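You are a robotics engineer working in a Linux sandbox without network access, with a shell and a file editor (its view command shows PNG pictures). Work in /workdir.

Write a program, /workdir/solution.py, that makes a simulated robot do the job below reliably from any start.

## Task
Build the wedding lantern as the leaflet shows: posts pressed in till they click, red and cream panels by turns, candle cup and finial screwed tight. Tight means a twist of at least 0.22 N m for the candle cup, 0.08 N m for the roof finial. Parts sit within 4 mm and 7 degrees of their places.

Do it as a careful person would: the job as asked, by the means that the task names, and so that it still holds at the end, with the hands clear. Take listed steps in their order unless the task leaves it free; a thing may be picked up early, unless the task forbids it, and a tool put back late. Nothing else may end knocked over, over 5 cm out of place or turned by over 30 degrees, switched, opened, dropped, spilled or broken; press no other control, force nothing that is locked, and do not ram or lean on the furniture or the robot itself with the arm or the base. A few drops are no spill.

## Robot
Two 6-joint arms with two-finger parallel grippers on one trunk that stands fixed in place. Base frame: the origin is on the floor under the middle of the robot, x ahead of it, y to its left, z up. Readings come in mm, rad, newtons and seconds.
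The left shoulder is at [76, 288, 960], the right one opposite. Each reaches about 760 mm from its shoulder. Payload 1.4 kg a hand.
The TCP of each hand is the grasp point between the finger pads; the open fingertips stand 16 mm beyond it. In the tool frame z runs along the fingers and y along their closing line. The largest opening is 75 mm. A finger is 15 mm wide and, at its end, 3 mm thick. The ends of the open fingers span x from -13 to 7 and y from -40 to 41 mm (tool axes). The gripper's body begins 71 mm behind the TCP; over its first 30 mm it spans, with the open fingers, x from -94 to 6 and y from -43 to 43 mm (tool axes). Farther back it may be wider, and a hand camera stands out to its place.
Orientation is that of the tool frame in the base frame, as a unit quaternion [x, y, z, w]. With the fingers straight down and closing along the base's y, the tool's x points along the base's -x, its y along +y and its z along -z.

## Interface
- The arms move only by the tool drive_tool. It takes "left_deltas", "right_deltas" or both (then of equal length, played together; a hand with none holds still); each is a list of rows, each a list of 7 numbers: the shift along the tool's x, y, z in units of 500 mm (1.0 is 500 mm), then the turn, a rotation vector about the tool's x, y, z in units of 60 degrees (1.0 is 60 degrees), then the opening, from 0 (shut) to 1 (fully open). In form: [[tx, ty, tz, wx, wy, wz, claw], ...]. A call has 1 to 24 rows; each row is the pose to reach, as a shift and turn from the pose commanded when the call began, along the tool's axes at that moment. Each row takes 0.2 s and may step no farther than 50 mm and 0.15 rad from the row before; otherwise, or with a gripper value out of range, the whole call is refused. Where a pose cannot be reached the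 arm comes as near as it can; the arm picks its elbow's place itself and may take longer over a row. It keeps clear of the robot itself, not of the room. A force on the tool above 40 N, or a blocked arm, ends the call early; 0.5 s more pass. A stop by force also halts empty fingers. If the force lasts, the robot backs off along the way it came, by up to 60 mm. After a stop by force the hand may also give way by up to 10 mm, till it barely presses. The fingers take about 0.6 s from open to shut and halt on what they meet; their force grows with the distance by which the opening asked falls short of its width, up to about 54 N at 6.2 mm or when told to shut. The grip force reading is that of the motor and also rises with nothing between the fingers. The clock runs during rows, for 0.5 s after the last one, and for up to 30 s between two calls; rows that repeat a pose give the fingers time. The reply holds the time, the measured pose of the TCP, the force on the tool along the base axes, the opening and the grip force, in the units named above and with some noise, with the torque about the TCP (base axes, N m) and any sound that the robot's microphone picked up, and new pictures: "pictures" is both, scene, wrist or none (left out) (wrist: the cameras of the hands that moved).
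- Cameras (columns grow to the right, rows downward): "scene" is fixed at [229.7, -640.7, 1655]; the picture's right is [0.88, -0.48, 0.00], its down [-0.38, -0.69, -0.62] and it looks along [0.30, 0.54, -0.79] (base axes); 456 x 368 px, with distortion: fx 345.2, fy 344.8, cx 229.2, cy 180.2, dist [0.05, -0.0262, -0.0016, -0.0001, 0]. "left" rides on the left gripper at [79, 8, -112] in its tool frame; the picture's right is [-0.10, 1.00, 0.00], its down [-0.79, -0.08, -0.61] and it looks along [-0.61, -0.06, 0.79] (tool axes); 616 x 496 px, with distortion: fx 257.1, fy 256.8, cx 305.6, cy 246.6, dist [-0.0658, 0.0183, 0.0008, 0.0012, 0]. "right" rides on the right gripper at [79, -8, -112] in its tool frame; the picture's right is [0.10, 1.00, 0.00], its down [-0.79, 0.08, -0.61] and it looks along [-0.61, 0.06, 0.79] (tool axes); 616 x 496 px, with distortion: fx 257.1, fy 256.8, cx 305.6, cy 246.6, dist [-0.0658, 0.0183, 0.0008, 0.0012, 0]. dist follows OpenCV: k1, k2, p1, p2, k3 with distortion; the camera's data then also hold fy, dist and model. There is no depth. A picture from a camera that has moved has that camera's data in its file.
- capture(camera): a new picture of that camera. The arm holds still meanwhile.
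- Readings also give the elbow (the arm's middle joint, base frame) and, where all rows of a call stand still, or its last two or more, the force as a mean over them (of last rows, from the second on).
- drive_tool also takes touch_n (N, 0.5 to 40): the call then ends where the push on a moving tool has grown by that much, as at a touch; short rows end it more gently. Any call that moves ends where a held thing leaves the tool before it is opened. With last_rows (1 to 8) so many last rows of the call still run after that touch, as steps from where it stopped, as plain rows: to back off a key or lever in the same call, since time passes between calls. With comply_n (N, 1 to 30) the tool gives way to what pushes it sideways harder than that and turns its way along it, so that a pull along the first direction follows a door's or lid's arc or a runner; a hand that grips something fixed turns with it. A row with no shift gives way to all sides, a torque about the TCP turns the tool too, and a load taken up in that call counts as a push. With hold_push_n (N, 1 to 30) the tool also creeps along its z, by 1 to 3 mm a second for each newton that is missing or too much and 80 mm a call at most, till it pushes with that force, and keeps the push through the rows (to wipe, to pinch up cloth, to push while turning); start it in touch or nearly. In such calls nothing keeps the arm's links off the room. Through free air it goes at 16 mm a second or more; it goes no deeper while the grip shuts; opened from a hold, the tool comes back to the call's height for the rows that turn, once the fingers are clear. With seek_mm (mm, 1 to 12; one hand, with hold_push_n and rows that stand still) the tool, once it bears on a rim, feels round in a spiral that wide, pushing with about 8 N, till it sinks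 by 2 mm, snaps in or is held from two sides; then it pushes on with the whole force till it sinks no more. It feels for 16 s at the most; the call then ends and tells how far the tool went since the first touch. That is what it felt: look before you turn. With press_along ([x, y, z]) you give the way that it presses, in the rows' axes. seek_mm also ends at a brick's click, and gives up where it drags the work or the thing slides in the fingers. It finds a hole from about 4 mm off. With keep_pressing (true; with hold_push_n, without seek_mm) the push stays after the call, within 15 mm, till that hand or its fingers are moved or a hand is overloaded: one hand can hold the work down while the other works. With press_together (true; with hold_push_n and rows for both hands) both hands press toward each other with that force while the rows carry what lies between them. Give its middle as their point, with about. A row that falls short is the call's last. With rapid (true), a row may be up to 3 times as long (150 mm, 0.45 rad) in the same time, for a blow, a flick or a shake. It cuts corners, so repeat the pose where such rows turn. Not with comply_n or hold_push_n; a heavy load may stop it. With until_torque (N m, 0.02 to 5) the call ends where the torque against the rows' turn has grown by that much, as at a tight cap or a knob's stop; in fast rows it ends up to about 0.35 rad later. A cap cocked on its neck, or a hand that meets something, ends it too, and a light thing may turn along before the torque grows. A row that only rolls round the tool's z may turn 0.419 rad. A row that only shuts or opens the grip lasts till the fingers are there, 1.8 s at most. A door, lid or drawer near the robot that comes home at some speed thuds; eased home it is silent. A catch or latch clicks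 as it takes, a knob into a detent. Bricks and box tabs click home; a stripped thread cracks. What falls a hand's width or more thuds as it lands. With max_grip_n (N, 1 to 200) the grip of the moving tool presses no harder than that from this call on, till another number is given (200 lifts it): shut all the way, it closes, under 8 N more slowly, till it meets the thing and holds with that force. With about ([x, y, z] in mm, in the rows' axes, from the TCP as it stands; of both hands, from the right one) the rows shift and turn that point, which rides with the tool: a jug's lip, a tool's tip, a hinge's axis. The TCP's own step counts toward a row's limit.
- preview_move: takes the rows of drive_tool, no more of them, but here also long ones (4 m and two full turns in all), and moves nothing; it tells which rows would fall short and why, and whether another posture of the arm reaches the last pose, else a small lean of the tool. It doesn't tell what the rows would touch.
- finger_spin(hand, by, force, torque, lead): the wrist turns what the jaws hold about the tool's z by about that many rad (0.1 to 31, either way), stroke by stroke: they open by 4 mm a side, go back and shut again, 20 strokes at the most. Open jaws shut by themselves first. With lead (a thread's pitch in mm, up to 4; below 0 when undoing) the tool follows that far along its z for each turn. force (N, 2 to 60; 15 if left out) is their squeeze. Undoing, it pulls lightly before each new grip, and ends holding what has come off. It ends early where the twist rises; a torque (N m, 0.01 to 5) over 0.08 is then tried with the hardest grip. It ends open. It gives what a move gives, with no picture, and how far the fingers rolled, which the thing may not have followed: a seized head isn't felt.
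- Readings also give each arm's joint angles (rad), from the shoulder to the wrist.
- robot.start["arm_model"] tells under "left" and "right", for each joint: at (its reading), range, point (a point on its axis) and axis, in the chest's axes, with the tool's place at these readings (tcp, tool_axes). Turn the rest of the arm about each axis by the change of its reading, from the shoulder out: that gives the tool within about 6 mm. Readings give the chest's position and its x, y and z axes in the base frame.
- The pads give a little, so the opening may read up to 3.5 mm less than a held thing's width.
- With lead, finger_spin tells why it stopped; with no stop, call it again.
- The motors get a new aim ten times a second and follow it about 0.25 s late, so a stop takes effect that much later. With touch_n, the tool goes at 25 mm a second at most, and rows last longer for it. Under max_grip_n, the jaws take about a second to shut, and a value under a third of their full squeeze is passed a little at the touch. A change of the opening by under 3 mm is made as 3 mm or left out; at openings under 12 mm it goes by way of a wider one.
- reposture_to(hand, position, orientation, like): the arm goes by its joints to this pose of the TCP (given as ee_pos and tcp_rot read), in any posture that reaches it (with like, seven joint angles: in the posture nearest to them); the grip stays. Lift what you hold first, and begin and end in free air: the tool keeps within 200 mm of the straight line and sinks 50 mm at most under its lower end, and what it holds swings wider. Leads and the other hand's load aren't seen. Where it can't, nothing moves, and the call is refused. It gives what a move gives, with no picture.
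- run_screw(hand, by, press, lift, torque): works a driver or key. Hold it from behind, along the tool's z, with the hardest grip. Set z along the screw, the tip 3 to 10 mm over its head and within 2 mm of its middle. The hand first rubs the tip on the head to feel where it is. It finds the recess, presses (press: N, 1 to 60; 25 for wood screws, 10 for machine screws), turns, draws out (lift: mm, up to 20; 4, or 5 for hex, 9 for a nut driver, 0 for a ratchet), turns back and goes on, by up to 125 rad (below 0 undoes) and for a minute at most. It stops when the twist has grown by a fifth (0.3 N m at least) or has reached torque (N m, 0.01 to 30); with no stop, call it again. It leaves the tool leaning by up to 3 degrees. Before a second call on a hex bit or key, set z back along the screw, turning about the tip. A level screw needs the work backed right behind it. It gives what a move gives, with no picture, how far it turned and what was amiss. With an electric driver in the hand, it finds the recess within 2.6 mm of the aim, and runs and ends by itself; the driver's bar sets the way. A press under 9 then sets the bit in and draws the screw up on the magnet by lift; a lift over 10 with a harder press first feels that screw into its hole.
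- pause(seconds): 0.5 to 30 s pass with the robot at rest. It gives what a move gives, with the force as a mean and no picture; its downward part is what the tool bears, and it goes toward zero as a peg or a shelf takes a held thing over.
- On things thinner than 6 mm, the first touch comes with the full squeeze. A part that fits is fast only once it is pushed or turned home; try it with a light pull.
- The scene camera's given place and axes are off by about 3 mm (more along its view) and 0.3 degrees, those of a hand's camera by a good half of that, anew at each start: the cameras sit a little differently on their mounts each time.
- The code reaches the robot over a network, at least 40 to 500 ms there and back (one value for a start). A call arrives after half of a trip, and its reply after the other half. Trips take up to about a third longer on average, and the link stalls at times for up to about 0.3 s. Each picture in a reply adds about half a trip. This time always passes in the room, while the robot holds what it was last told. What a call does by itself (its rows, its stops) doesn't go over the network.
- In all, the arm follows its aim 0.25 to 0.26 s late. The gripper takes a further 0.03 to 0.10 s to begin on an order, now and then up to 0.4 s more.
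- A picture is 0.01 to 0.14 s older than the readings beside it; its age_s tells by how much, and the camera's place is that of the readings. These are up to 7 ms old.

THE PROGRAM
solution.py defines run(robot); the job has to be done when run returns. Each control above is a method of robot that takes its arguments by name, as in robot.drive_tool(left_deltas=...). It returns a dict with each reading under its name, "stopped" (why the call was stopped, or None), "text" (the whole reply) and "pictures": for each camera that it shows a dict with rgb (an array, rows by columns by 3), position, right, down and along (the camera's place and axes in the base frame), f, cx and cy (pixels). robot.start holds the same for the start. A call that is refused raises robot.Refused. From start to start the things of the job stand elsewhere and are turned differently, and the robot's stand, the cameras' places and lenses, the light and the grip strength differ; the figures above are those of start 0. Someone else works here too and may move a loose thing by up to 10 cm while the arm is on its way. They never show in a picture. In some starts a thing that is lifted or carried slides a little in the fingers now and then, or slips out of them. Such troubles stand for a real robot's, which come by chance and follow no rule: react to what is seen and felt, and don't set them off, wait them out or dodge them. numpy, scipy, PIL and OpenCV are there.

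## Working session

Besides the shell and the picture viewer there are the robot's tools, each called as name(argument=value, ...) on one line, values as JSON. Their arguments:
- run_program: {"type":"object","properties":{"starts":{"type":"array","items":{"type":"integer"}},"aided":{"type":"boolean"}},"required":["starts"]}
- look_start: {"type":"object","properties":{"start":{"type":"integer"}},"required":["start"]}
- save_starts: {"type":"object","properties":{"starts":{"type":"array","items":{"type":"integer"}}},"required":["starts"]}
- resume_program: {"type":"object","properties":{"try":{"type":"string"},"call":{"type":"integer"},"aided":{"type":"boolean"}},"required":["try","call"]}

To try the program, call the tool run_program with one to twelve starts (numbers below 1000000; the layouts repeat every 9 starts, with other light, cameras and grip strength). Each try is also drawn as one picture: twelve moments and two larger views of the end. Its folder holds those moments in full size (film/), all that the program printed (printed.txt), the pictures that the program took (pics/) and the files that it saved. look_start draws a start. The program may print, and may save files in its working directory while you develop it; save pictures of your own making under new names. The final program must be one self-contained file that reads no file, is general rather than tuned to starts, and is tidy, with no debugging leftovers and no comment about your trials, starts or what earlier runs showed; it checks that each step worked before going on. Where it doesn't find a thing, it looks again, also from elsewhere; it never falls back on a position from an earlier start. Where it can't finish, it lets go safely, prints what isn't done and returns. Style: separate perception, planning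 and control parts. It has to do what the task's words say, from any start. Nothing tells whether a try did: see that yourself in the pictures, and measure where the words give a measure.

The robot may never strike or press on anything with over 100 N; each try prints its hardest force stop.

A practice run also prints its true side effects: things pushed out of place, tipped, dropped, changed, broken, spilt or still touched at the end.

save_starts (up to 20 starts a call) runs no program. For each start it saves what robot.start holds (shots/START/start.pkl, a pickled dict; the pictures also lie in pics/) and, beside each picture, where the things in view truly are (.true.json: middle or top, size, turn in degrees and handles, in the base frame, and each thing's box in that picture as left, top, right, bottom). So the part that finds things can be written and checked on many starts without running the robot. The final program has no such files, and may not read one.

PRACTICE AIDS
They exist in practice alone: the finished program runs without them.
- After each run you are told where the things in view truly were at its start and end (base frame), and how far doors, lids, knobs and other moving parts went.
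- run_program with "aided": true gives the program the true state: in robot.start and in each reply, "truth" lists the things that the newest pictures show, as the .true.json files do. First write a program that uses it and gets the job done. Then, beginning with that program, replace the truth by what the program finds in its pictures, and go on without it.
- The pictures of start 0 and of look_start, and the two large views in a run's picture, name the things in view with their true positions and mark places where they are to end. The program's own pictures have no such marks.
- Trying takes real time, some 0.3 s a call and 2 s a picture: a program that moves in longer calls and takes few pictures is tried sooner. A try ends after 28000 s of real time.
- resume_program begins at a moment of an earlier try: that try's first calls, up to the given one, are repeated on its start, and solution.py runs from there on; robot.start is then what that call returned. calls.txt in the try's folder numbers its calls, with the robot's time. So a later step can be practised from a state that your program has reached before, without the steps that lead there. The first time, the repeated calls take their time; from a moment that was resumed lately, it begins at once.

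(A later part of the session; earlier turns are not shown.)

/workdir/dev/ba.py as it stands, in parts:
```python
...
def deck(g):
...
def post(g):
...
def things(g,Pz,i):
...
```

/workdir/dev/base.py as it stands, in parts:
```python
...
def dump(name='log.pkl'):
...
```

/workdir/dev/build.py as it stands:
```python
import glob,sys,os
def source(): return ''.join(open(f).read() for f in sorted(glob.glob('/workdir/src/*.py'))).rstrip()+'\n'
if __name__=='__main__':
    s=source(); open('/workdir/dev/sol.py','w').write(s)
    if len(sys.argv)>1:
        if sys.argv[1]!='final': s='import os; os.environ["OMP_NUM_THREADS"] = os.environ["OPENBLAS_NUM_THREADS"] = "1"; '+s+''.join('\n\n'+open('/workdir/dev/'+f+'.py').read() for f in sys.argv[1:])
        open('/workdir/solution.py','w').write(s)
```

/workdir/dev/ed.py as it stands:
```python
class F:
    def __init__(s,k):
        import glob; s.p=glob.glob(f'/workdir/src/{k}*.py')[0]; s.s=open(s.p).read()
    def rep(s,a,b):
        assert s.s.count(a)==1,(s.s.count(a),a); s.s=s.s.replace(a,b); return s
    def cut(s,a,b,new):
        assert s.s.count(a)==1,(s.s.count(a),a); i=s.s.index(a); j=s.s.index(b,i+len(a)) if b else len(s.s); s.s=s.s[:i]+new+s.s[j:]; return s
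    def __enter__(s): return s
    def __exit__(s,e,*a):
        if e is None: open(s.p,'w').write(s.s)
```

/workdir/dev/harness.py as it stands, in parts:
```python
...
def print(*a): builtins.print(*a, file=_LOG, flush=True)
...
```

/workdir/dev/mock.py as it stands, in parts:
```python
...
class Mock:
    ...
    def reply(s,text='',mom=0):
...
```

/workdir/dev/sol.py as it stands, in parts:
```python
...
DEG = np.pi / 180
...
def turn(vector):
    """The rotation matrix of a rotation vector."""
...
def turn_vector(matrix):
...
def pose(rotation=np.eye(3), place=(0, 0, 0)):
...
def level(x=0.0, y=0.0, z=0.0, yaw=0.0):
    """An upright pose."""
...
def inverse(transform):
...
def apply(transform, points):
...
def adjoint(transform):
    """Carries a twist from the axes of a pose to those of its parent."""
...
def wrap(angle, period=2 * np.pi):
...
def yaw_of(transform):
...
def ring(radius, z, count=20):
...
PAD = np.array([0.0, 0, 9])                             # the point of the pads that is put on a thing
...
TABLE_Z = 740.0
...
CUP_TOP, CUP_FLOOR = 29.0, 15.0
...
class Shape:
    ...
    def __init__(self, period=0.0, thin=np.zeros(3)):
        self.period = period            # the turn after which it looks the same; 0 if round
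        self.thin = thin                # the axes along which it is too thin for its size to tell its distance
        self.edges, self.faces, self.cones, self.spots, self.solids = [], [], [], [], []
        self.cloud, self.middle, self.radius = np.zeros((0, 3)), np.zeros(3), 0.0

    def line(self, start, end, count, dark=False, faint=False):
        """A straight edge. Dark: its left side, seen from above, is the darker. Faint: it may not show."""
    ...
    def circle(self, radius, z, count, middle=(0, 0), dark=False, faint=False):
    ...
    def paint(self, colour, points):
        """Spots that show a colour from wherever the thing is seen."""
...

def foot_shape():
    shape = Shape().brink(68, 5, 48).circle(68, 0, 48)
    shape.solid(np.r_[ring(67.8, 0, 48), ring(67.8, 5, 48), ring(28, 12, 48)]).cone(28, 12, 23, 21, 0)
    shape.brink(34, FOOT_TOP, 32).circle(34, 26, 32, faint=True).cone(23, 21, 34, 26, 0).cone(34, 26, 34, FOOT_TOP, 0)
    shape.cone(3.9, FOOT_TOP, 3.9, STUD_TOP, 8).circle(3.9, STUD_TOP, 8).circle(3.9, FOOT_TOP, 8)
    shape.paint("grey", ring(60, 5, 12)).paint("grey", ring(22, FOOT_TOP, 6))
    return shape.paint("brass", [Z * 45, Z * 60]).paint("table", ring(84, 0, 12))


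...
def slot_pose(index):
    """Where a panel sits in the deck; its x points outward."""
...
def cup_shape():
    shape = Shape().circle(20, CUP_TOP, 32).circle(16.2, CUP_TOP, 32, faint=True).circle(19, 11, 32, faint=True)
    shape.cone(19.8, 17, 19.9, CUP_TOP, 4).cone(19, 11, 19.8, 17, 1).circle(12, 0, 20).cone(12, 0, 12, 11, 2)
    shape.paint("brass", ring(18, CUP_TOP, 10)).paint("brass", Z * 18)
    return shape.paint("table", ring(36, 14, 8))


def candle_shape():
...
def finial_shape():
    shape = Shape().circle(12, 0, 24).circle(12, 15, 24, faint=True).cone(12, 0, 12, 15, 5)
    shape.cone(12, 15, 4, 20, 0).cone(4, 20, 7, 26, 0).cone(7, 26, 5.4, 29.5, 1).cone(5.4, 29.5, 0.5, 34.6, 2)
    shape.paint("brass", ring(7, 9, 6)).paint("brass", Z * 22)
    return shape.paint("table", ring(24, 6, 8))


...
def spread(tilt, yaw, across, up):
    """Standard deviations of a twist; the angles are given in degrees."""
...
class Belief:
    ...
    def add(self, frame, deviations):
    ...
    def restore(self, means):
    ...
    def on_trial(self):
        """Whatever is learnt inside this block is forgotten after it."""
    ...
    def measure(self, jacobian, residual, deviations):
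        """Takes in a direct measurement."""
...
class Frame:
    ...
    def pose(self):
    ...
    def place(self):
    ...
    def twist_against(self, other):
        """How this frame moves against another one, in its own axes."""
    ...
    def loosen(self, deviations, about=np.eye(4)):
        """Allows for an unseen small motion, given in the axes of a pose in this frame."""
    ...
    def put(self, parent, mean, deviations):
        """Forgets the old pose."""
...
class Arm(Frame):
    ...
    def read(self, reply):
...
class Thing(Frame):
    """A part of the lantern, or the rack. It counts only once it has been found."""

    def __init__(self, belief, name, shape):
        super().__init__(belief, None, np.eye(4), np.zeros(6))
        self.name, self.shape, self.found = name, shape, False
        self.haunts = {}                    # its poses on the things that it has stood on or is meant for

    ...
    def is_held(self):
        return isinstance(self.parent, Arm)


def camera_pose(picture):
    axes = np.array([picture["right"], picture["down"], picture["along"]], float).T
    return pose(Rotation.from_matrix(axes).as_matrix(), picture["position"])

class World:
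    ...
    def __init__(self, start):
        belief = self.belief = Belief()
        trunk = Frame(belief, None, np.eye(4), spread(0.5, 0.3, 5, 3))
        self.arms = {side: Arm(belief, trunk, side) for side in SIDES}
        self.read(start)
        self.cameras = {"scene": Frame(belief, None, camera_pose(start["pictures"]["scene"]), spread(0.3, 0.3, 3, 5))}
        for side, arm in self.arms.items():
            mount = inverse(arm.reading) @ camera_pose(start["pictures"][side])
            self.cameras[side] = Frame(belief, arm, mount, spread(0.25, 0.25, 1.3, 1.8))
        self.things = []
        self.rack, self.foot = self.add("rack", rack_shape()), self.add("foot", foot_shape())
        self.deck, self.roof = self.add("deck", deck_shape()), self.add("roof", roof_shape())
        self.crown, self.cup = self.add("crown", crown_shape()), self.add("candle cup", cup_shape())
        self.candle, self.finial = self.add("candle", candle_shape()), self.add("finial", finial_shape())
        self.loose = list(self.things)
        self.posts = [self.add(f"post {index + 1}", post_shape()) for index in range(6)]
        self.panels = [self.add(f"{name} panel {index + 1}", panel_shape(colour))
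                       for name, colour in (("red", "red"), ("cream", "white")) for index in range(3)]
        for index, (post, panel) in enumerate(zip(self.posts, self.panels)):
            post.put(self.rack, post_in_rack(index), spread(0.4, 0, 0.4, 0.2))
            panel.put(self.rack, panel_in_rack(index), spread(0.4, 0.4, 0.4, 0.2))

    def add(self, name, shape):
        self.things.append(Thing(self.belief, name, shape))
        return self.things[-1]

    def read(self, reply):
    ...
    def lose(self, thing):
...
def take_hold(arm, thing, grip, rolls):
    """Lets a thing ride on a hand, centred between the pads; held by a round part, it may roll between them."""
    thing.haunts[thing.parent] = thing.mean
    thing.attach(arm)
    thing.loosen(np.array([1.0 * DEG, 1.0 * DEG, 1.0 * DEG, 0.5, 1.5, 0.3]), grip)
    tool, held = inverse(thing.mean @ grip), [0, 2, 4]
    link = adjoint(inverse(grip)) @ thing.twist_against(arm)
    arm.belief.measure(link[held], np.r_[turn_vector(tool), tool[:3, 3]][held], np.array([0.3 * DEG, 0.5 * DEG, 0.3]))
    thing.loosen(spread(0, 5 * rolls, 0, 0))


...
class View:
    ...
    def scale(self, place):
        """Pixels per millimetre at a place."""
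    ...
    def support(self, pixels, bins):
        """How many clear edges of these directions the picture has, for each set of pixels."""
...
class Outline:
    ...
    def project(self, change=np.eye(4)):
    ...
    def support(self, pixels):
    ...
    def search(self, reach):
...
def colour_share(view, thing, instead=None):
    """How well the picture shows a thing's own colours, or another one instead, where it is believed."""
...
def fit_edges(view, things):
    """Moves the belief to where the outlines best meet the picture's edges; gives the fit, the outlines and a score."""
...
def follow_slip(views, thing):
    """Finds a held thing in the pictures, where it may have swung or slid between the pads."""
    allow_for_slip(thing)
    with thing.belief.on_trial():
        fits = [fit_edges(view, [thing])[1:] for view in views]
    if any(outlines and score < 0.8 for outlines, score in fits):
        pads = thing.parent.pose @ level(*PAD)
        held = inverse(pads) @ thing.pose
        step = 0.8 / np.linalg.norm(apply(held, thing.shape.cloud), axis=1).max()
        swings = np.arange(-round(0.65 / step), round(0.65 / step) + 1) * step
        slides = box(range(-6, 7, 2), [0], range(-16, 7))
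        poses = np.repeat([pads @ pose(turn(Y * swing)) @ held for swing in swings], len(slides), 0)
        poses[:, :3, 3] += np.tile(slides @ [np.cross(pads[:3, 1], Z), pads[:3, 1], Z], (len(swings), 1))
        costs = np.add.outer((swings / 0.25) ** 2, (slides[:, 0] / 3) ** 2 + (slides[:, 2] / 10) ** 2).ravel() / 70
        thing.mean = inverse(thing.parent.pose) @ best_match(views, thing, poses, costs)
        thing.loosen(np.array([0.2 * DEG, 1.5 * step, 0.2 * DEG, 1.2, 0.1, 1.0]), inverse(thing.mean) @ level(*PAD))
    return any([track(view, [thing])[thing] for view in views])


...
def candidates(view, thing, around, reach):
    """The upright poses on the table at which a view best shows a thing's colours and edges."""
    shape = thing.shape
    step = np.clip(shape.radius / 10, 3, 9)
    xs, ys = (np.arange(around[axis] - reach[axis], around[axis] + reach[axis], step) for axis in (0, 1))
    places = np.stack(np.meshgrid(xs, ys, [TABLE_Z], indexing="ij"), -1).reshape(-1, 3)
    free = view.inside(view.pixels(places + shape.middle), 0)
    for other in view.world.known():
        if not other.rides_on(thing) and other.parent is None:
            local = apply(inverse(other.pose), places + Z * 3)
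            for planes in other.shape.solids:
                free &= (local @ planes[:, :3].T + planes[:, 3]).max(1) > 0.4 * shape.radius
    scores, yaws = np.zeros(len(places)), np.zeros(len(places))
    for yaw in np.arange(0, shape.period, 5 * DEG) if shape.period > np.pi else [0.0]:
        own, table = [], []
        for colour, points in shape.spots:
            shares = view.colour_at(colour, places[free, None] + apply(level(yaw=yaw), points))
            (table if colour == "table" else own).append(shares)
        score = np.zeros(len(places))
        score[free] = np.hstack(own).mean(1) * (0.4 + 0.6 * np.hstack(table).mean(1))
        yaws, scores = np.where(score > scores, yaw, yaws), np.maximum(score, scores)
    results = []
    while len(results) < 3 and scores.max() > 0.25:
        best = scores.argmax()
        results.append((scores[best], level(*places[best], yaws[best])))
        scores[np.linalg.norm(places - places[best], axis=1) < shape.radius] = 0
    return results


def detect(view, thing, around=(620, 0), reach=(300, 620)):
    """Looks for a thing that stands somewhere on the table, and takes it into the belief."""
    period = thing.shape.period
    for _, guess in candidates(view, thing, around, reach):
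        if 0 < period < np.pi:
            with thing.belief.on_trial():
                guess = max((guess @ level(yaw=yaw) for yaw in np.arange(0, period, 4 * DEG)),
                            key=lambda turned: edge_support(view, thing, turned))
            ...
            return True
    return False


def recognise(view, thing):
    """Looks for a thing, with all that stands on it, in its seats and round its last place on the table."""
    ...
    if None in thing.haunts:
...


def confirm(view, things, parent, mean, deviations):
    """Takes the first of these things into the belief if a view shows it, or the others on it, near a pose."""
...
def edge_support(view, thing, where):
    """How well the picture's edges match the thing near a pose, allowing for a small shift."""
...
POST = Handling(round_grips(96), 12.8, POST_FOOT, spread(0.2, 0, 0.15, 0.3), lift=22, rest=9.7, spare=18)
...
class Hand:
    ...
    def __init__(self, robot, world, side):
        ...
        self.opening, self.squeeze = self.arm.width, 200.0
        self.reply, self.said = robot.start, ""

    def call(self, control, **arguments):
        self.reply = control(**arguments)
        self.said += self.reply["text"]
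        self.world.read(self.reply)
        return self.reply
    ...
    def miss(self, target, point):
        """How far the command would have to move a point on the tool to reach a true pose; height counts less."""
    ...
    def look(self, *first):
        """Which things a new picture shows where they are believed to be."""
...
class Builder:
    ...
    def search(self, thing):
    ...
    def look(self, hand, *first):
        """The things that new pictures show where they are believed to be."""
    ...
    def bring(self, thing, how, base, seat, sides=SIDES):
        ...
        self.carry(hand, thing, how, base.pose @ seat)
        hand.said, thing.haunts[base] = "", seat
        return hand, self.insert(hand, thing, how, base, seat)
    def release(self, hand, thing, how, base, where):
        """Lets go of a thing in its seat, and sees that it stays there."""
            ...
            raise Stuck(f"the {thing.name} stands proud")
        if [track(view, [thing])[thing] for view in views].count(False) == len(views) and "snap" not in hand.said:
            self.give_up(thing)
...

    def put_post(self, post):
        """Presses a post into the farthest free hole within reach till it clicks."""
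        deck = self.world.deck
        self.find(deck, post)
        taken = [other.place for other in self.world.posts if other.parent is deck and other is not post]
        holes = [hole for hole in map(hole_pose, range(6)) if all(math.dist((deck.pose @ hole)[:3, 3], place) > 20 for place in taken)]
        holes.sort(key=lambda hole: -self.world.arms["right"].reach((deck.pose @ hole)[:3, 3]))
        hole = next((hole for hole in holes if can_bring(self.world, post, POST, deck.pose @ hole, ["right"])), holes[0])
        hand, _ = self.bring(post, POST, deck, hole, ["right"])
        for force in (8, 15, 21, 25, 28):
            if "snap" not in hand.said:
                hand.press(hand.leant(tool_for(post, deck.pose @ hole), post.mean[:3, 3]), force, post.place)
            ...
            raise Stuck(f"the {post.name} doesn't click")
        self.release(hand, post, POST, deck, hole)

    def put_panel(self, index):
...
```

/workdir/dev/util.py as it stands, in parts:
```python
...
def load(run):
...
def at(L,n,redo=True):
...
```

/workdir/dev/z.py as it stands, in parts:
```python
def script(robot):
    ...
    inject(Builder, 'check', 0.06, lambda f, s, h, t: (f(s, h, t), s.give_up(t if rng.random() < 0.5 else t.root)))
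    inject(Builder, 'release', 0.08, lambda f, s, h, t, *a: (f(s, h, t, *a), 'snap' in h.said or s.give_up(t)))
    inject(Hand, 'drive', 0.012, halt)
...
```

View /workdir/view/a.png

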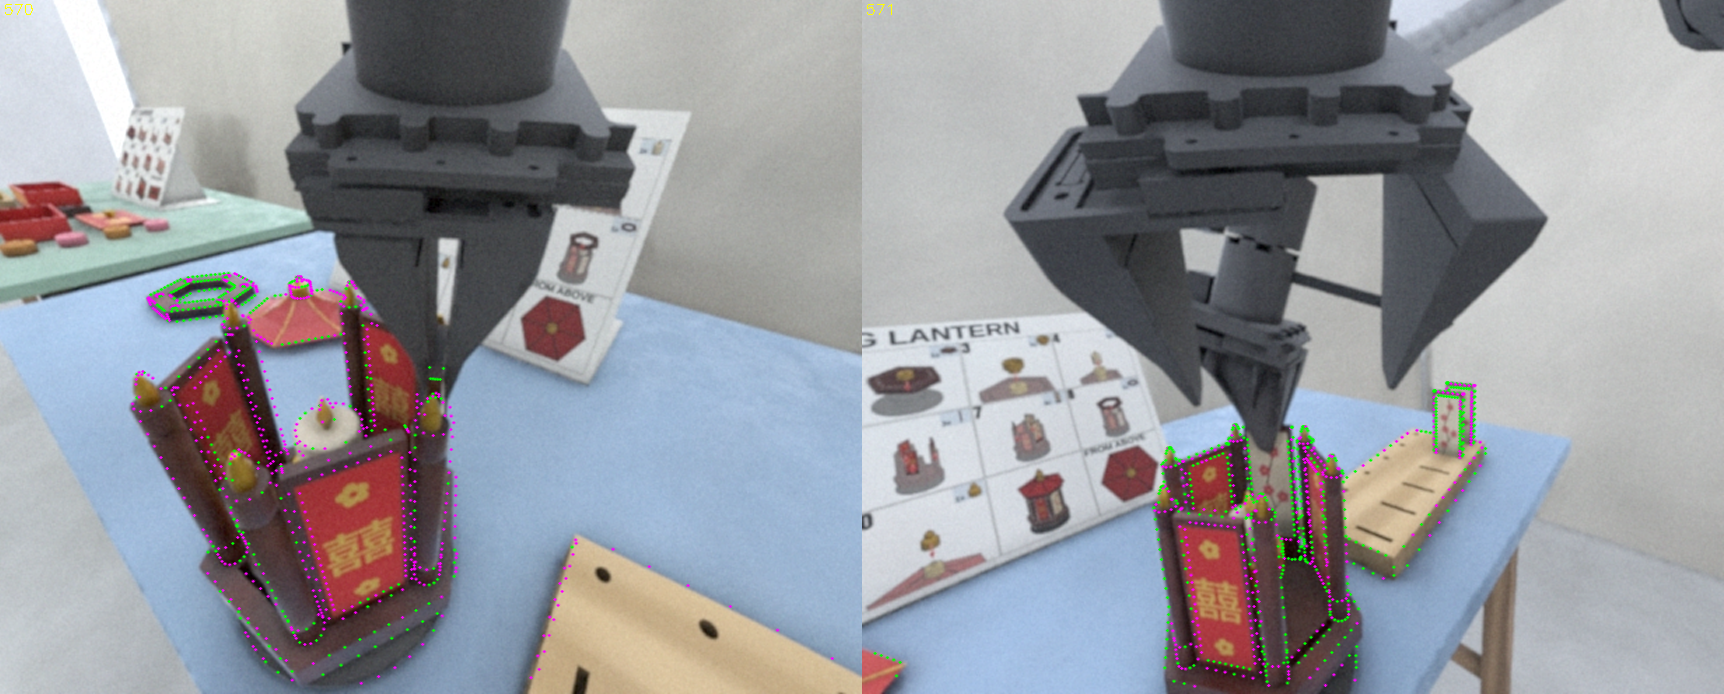

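```bash
cd /workdir/dev; export OMP_NUM_THREADS=1; cat > t44.py <<'EOF'
from util import *
import re,sys
rows=[]
for d in sorted(glob.glob('/workdir/runs/03[02]_*')):
    run=d[-11:-8]+'.'+d[-2:]; L=load(run); w=L['w']; txt=open(d+'/log.txt').read()
    for m in re.finditer(r'STEP ((red|cream) panel \d)\n(.*?)(?=STEP|\Z)',txt,re.S):
        body=m[3]; k=re.search(r'#(\d+) right[^\n]*\n(?:  look[^\n]*\n)? +miss[^\n]*\n(?:  look[^\n]*\n)+ +offset',body)
        if not k: continue
        n=int(k[1]); tr=L['calls'][n-1][2]['truth']+L['calls'][n][2]['truth']
        dk=[t for t in tr if t['name']=='lantern deck']; p=[t for t in tr if 'panel' in t['name'] and t['centre'][2]>840]
        if not(dk and p): continue
        l=L['by'][n]; restore(w,l['snap']); w.belief.restore(l['after']); held=[t for t in w.panels if t.is_held][0]
        Ds=[level(*dk[0]['centre'][:2],0,(dk[0]['yaw']+30+60*i)*DEG)@level(50.23) for i in range(6)]; D=min(Ds,key=lambda D:math.dist(D[:2,3],p[0]['centre'][:2]))
        S=min((w.deck.pose@slot_pose(i) for i in range(6)),key=lambda S:math.dist(S[:3,3],held.place)); o=inverse(S)@held.pose
        ty=(inverse(S)@held.parent.pose)[:3,1]; ty*=np.sign(ty[0])
        e=apply(inverse(D),p[0]['centre'])[:2]-apply(o,Z*58)[:2]
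        rows.append((run,m[1],body.count("doesn't go in"),*e,wrap(p[0]['yaw']-yaw_of(D)/DEG,60),wrap(yaw_of(o)/DEG,60),np.arctan2(ty[1],ty[0])/DEG))
pickle.dump(rows,open('t44.pkl','wb'))
for nm in sorted({r[1] for r in rows}):
    a=np.array([r[2:] for r in rows if r[1]==nm]); print(nm,len(a),'retry',(a[:,0]>0).sum(),'mean',a[:,1:].mean(0),'sd',a[:,1:].std(0))
for r in rows:
    if r[2]: print(r[:3],np.array(r[3:]).round(1))
EOF
python3 t44.py
```

```text
cream panel 1 22 retry 1 mean [0.13 0.08 0.41 0.02 0.22] sd [0.5  0.42 0.72 0.15 0.48]
cream panel 2 20 retry 1 mean [0.06 0.47 0.6  0.05 0.13] sd [0.38 0.79 0.49 0.14 0.2 ]
cream panel 3 20 retry 0 mean [-0.    0.28  0.05 -0.07 -0.04] sd [0.39 0.37 0.38 0.11 0.25]
red panel 1 22 retry 0 mean [ 0.1  -0.16  0.64  0.12  0.33] sd [0.42 0.52 0.48 0.13 0.22]
red panel 2 22 retry 2 mean [ 0.01  0.07  0.73 -0.03  0.31] sd [0.37 0.45 0.45 0.12 0.15]
red panel 3 22 retry 3 mean [0.01 0.23 0.68 0.07 0.33] sd [0.46 0.49 0.47 0.13 0.19]
('030.51', 'red panel 3', 1) [0.8 0.5 1.  0.1 0.2]
('030.51', 'cream panel 2', 1) [0.5 0.8 1.  0.1 0.1]
('030.60', 'red panel 2', 1) [-0.3  0.6  1.   0.2  0.6]
('030.60', 'red panel 3', 1) [ 0.1 -0.3  1.   0.2  0.6]
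('030.61', 'red panel 2', 1) [-1.   0.2  1.   0.2  0.6]
('032.78', 'red panel 3', 1) [ 0.  -0.   0.   0.   0.4]
('032.81', 'cream panel 1', 11) [ 1.4 -0.4 -2.  -0.2 -1.8]
```

```bash
cd /workdir/dev; export OMP_NUM_THREADS=1; awk '/^STEP cream panel 1/{p=1} /^STEP end/{p=0} p' ../runs/032_start81/log.txt | head -9 | cut -c1-150; python3 - <<'EOF'
from util import *
L=load('032.81'); w=L['w']; c=0
for n in L['by']:
    if n<540 or n>572: continue
    l=L['by'][n]; restore(w,l['snap'])
    h=[t for t in w.panels if t.is_held]
    if h and c<5:
        c+=1; y=h[0].mean[1,:3]; y=y*np.sign(y[0]); print(n,l['name'],(y[1:]/DEG).round(2),h[0].mean[1,3].round(2),(np.sqrt(np.diag(w.belief.covariance)[h[0].slots])/[DEG,DEG,DEG,1,1,1]).round(2))
EOF
```

```text
STEP cream panel 1
  look #547 right cream panel 1 True n50 a0.86 d[-1.3 -0.4 -0.5] seen 8 missed [] 0.3s
  look #549 right cream panel 1 True n50 a0.88 d[-0.1  0.5 -0.2] seen 8 missed [] 0.2s
   width 4.1 #551
  look #555 right seen 11 missed ['red panel 3'] 0.3s
  look #556 left seen 10 missed ['red panel 3'] 0.4s
     held True [33.9 0.5 104.9 | 115.1 -117.8 -19.9] 4.1
  look #558 right deck True n56 a0.80 d[ 0.  -0.1  0. ] cream panel 1 True n49 a0.92 d[-0.   0.1  0. ] seen 12 missed ['red panel 3'] 0.6s
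  look #559 left deck True n50 a0.64 d[ 0.1 -0.1  0.1] cream panel 1 True n62 a0.84 d[ 0.2 -0.   0.1] seen 11 missed ['red panel 3'] 0.5s
540 left [0.02 0.04] 0.08 [1.51 0.19 0.26 0.34 2.95 1.21]
555 right [-0.02 -0.  ] -0.02 [1.02 0.31 0.43 0.66 2.46 1.15]
556 left [-0.02  0.  ] -0.01 [1.02 0.31 0.43 0.66 2.46 1.15]
558 right [-1.3   0.08] 0.5 [0.22 0.14 0.27 0.23 1.06 1.  ]
559 left [-1.59  0.05] 0.54 [0.2  0.12 0.22 0.2  1.05 0.99]
```

```bash
cd /workdir/dev; export OMP_NUM_THREADS=1; cat > t45.py <<'EOF'
from util import *
import re,sys
R={}
for d in sorted(glob.glob('/workdir/runs/%s_*'%sys.argv[1])):
    txt=open(d+'/log.txt').read()
    for m in re.finditer(r'STEP ([^\n]*)\n(.*?)(?=STEP|\Z)',txt,re.S):
        k=re.search(r'held True \[(\S+) (\S+) (\S+) \| (\S+) (\S+) (\S+)\]',m[2])
        if k:
            v=np.array(k.groups(),float); T=pose(turn(v[3:]*DEG),v[:3]); y=T[1,:3]*np.sign(T[1,0])
            R.setdefault(m[1],[]).append((v[1],y[1]/DEG*('panel' in m[1]),T[1,2]/DEG))
for n,a in R.items(): a=np.array(a); print(n[:14],len(a),a.mean(0),a.std(0),np.abs(a).max(0))
EOF
python3 t45.py '03[02]'
```

```text
the deck 24 [ 0.06  0.   -0.07] [0.12 0.   0.13] [0.3  0.   0.34]
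the candle cup 23 [ 0.03  0.   -0.03] [0.08 0.   0.15] [0.2 0.  0.3]
the candle 23 [ 0.02  0.   -0.02] [0.1  0.   0.19] [0.2  0.   0.41]
bringing the l 23 [-0.01  0.    0.03] [0.04 0.   0.09] [0.1  0.   0.21]
post 1 23 [-0.02  0.   -0.01] [0.17 0.   0.09] [0.5  0.   0.28]
post 2 23 [ 0.06  0.   -0.02] [0.2 0.  0.1] [0.5  0.   0.23]
post 3 23 [ 0.03  0.   -0.01] [0.17 0.   0.09] [0.4  0.   0.19]
post 4 22 [-0.04  0.    0.03] [0.17 0.   0.08] [0.4  0.   0.18]
post 5 22 [-0.02  0.    0.  ] [0.2  0.   0.09] [0.5  0.   0.21]
post 6 22 [-0.09  0.    0.04] [0.16 0.   0.09] [0.4 0.  0.2]
red panel 1 22 [ 0.21  0.18 -0.12] [0.15 0.14 0.08] [0.5  0.41 0.29]
red panel 2 22 [ 0.07  0.19 -0.04] [0.16 0.1  0.09] [0.6  0.37 0.41]
red panel 3 22 [-0.01  0.25  0.  ] [0.17 0.12 0.09] [0.5  0.47 0.26]
cream panel 1 22 [ 0.05  0.14 -0.03] [0.21 0.35 0.09] [0.7  1.34 0.32]
cream panel 2 21 [ 0.17  0.07 -0.11] [0.13 0.11 0.06] [0.4  0.29 0.24]
cream panel 3 21 [ 0.09 -0.03 -0.04] [0.16 0.25 0.08] [0.5  0.95 0.25]
the crown 21 [-27.23   0.    -0.03] [44.3  0.   0.1] [52.1   0.    0.17]
the roof 21 [-0.01  0.    0.04] [0.15 0.   0.17] [0.4  0.   0.49]
the finial 21 [ 0.04  0.   -0.04] [0.07 0.   0.08] [0.1  0.   0.21]
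end 2 [0.45 0.   0.02] [0.25 0.   0.12] [0.7  0.   0.14]
```

```bash
cd /workdir/dev; export OMP_NUM_THREADS=1; python3 - <<'EOF'
from ed import F
with F('b') as f:
    f.rep('''        self.cloud, self.middle, self.radius = np.zeros((0, 3)), np.zeros(3), 0.0
''','''        self.cloud, self.middle, self.radius = np.zeros((0, 3)), np.zeros(3), 0.0
        self.lie = np.eye(4)            # the pose of the upright shape in this one
''')
    f.rep('''def foot_shape():''','''class Tipped(Shape):
    """A round shape as it lies on the table when its top has tipped toward x by an angle in degrees."""

    def __init__(self, upright, tilt):
        super().__init__(2 * np.pi * (tilt < 180))
        self.upright, self.lie = upright, pose(turn(Y * tilt * DEG)) @ level(*-upright.middle)
        self.lie[2, 3] -= apply(self.lie, upright.cloud)[:, 2].min()
        self.cloud, self.middle, self.radius = apply(self.lie, upright.cloud), apply(self.lie, upright.middle), upright.radius
        self.solids = [planes @ inverse(self.lie) for planes in upright.solids]
        self.spots = [(colour, points if colour == "table" else apply(self.lie, points)) for colour, points in upright.spots]

    def outline(self, eye):
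        rows = self.upright.outline(apply(inverse(self.lie), eye))
        return np.c_[apply(self.lie, rows[:, :3]), rows[:, 3:6] @ self.lie[:3, :3].T, rows[:, 6:]]


def foot_shape():''')
    f.rep('''    shape.paint("brass", ring(18, CUP_TOP, 10))''','''    shape.circle(4.2, 0, 10).paint("brass", ring(18, CUP_TOP, 10))''')
    f.rep('''    shape.paint("brass", ring(7, 9, 6))''','''    shape.circle(3.3, 0, 8).paint("brass", ring(7, 9, 6))''')
with F('c') as f:
    f.rep('''    def __init__(self, belief, name, shape):
        super().__init__(belief, None, np.eye(4), np.zeros(6))
        self.name, self.shape, self.found = name, shape, False
''','''    def __init__(self, belief, name, shape, tilts):
        super().__init__(belief, None, np.eye(4), np.zeros(6))
        self.name, self.shape, self.found, self.clicked = name, shape, False, False
        self.postures = [shape] + [Tipped(shape, tilt) for tilt in tilts]   # in which it can rest on the table
''')
    f.rep('''        return isinstance(self.parent, Arm)
''','''        return isinstance(self.parent, Arm)

    @property
    def is_tipped(self):
        return isinstance(self.shape, Tipped)
''')
    f.rep('''self.add("candle cup", cup_shape())''','''self.add("candle cup", cup_shape(), 57.5, 88, 180)''')
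    f.rep('''self.add("candle", candle_shape()), self.add("finial", finial_shape())''','''self.add("candle", candle_shape(), 90), self.add("finial", finial_shape(), 90)''')
    f.rep('''    def add(self, name, shape):
        self.things.append(Thing(self.belief, name, shape))''','''    def add(self, name, shape, *tilts):
        self.things.append(Thing(self.belief, name, shape, tilts))''')
    f.cut('''    tool, held = inverse(thing.mean @ grip), [0, 2, 4]''',None,'''    tool, link = inverse(thing.mean @ grip), adjoint(inverse(grip)) @ thing.twist_against(arm)
    held = block_diag([np.cross(Y, grip[2, :3]), grip[2, :3]], Y)       # the lean, turn and shift that the pads set
    arm.belief.measure(held @ link, held @ np.r_[turn_vector(tool), tool[:3, 3]], np.array([0.22 * DEG, 0.1 * DEG, 0.22]))
    thing.loosen(spread(0.3, 5, 0, 0) * rolls)


def allow_for_slip(thing, size=1.0):
    """A held thing can swing and slide between the pads, and one that isn't thin can rock a little."""
    rock = 0.03 if thing.shape.thin.any() else 0.1
    thing.loosen(size * np.array([rock * DEG, 1.0 * DEG, rock * DEG, 0.5, rock / 2, 0.5]), inverse(thing.mean) @ level(*PAD))

''')
with F('d') as f:
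    f.rep("thing.loosen(np.array([0.2 * DEG, 1.5 * step, 0.2 * DEG, 1.2, 0.1, 1.0]),","thing.loosen(np.array([0, 1.5 * step, 0, 1.2, 0, 1.0]),")
    f.rep('''    shape = thing.shape
    step = np.clip''','''    shape = thing.postures[0]
    step = np.clip''')
    f.rep("results.append((scores[best], level(*places[best], yaws[best])))","results.append(level(*places[best], yaws[best]))")
    f.cut('def detect(','def recognise(','''def best_turns(view, thing, guess, step):
    """A pose turned in steps through the thing's period, the turns that best match the picture's edges first."""
    turns = [guess @ level(yaw=yaw) for yaw in np.arange(0, thing.shape.period or step, step)]
    with thing.belief.on_trial():
        return sorted(turns, key=lambda turned: -edge_support(view, thing, turned))


def best_posture(view, thing, guess):
    """The shape and the pose with which a thing that may have tipped over best fits the picture near a place."""
    best = 0.0, thing.postures[0], guess
    for thing.shape in thing.postures:
        for turned in best_turns(view, thing, guess, 15 * DEG)[:4]:
            with thing.belief.on_trial():
                thing.belief.covariance[:] = 0
                thing.put(None, turned, spread(0.1, 8 * bool(thing.shape.period), 6, 1))
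                _, outlines, score = fit_edges(view, [thing])
                score = score + sum(outline.support(outline.project()) / len(outline) for outline in outlines)
                score *= colour_share(view, thing) ** 0.5
                if score > best[0]:
                    best = score, thing.shape, level(*thing.place[:2], TABLE_Z, yaw_of(thing.pose))
    return best[1:]


def detect(view, thing, around=(620, 0), reach=(300, 620)):
    """Looks for a thing that stands somewhere on the table, or lies there after a mishap, and takes it into the belief."""
    for guess in candidates(view, thing, around, reach):
        if thing.haunts and len(thing.postures) > 1:
            thing.shape, guess = best_posture(view, thing, guess)
        elif thing.shape.period < np.pi:
            guess = best_turns(view, thing, guess, 4 * DEG)[0]
        if confirm(view, [thing], None, guess, spread(0.1, 3 * bool(thing.shape.period), 8, 0.2)):
            return True
    thing.shape = thing.postures[0]
    return False


''')
with F('f') as f:
    f.rep('''self.reply, self.said = robot.start, ""''','''self.reply = robot.start''')
    f.rep('''        self.said += self.reply["text"]
''','''        if "snap" in self.reply["text"] and self.load():
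            self.load().clicked = True
''')
with F('g') as f:
    f.rep('''hand.said, thing.haunts[base] = "", seat''','''thing.haunts[base] = seat''')
    f.rep(''' == len(views) and "snap" not in hand.said:''',''' == len(views) and not thing.clicked:''')
    f.cut('    def put_post(','        deck = self.world.deck\n','''    def put_post(self, post):
        if not post.clicked:
            self.press_in(post)
        if post.is_held:
            self.release(self.hands["right"], post, POST, self.world.deck, post.haunts[self.world.deck])

    def press_in(self, post):
        """Presses a post into the farthest free hole within reach till it clicks."""
''')
    f.s=f.s.replace('if "snap" not in hand.said:','if not post.clicked:')
    f.rep('''        self.release(hand, post, POST, deck, hole)
''','')
EOF
sed -i "s/'snap' in h.said/t.clicked/" z.py; grep -n "said" ../src/* *.py | grep -v "^sol\|^t[0-9]\|^e[0-9]" | head; python3 build.py; cat > t46.py <<'EOF'
from util import *
import sys
def scores(v,t,g):
    o=[]; P=t.postures
    for s in P:
        t.postures=[s]; t.shape,p=best_posture(v,t,g)
        with t.belief.on_trial():
            t.belief.covariance[:]=0; t.put(None,p,spread(.1,2*bool(s.period),2,1)); _,ol,a=fit_edges(v,[t]); o.append('%.2f/%.2f/%.2f'%(a,sum(x.support(x.project())/len(x) for x in ol),colour_share(v,t)))
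    t.postures=P; return ' '.join(o)
for a in sys.argv[2:]:
    run,ns=a.split('#'); L=load(run); w=L['w']; t=getattr(w,sys.argv[1])
    for n in map(int,ns.split(',')):
        v=at(L,n,False); last=t.place; w.lose(t); c=candidates(v,t,last,(160,160)); s=scores(v,t,c[0]) if c else ''; t0=time.time()
        r=detect(v,t,last,(160,160)); print(run,n,v.name,r,t.postures.index(t.shape),t.place.round()[:2],round(yaw_of(t.pose)/DEG),'%.1fs sc%.1f'%(time.time()-t0,v.scale(t.place)),s)
EOF
python3 t46.py cup 030.57#48,50,60,63,67,75,76,79,99,102,112,128,139
```

```text
030.57 48 right True 0 [456.  -4.] 0 0.4s sc1.5 0.97/0.81/0.87 0.71/0.54/0.44 0.37/0.55/0.69 0.48/0.54/0.68
030.57 50 right True 0 [456.  -4.] 0 0.4s sc1.6 0.99/0.80/0.80 0.68/0.48/0.87 0.72/0.42/0.59 0.49/0.49/0.60
030.57 60 right True 3 [474.  13.] 0 0.4s sc0.8 0.58/0.72/0.71 0.73/0.58/0.80 0.72/0.57/0.33 0.92/0.77/0.70
030.57 63 left True 3 [475.   8.] 0 0.4s sc0.8 0.70/0.69/0.64 0.62/0.58/0.82 0.43/0.47/0.64 0.83/0.77/0.60
030.57 67 right True 3 [472.  14.] 0 0.4s sc1.4 0.67/0.51/0.69 0.68/0.55/0.52 0.66/0.54/0.38 0.92/0.71/0.70
030.57 75 right True 3 [500.  31.] 0 0.4s sc1.2 0.63/0.41/0.58 0.68/0.55/0.47 0.71/0.53/0.47 0.90/0.67/0.68
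030.57 76 right True 3 [500.  31.] 0 0.4s sc1.2 0.58/0.42/0.56 0.67/0.58/0.40 0.71/0.53/0.46 0.92/0.68/0.67
030.57 79 left True 3 [503.  25.] 0 0.4s sc0.8 0.70/0.66/0.67 0.70/0.55/0.80 0.55/0.47/0.66 0.82/0.76/0.69
030.57 99 right True 3 [531.  51.] 0 0.4s sc1.2 0.64/0.42/0.55 0.70/0.57/0.47 0.68/0.54/0.47 0.98/0.69/0.60
030.57 102 left True 3 [534.  50.] 0 0.4s sc0.8 0.64/0.67/0.68 0.63/0.57/0.61 0.77/0.57/0.41 0.86/0.73/0.65
030.57 112 left True 3 [533.  50.] 0 0.4s sc0.6 0.67/0.70/0.73 0.81/0.60/0.60 0.76/0.60/0.39 0.98/0.68/0.62
030.57 128 right False 0 [525.  55.] 16 0.7s sc0.6 0.74/0.66/0.88 0.86/0.66/0.29 0.83/0.66/0.17 0.97/0.70/0.41
030.57 139 right True 3 [555.  73.] 0 0.4s sc1.2 0.72/0.40/0.66 0.64/0.50/0.38 0.69/0.53/0.45 0.98/0.69/0.68
```

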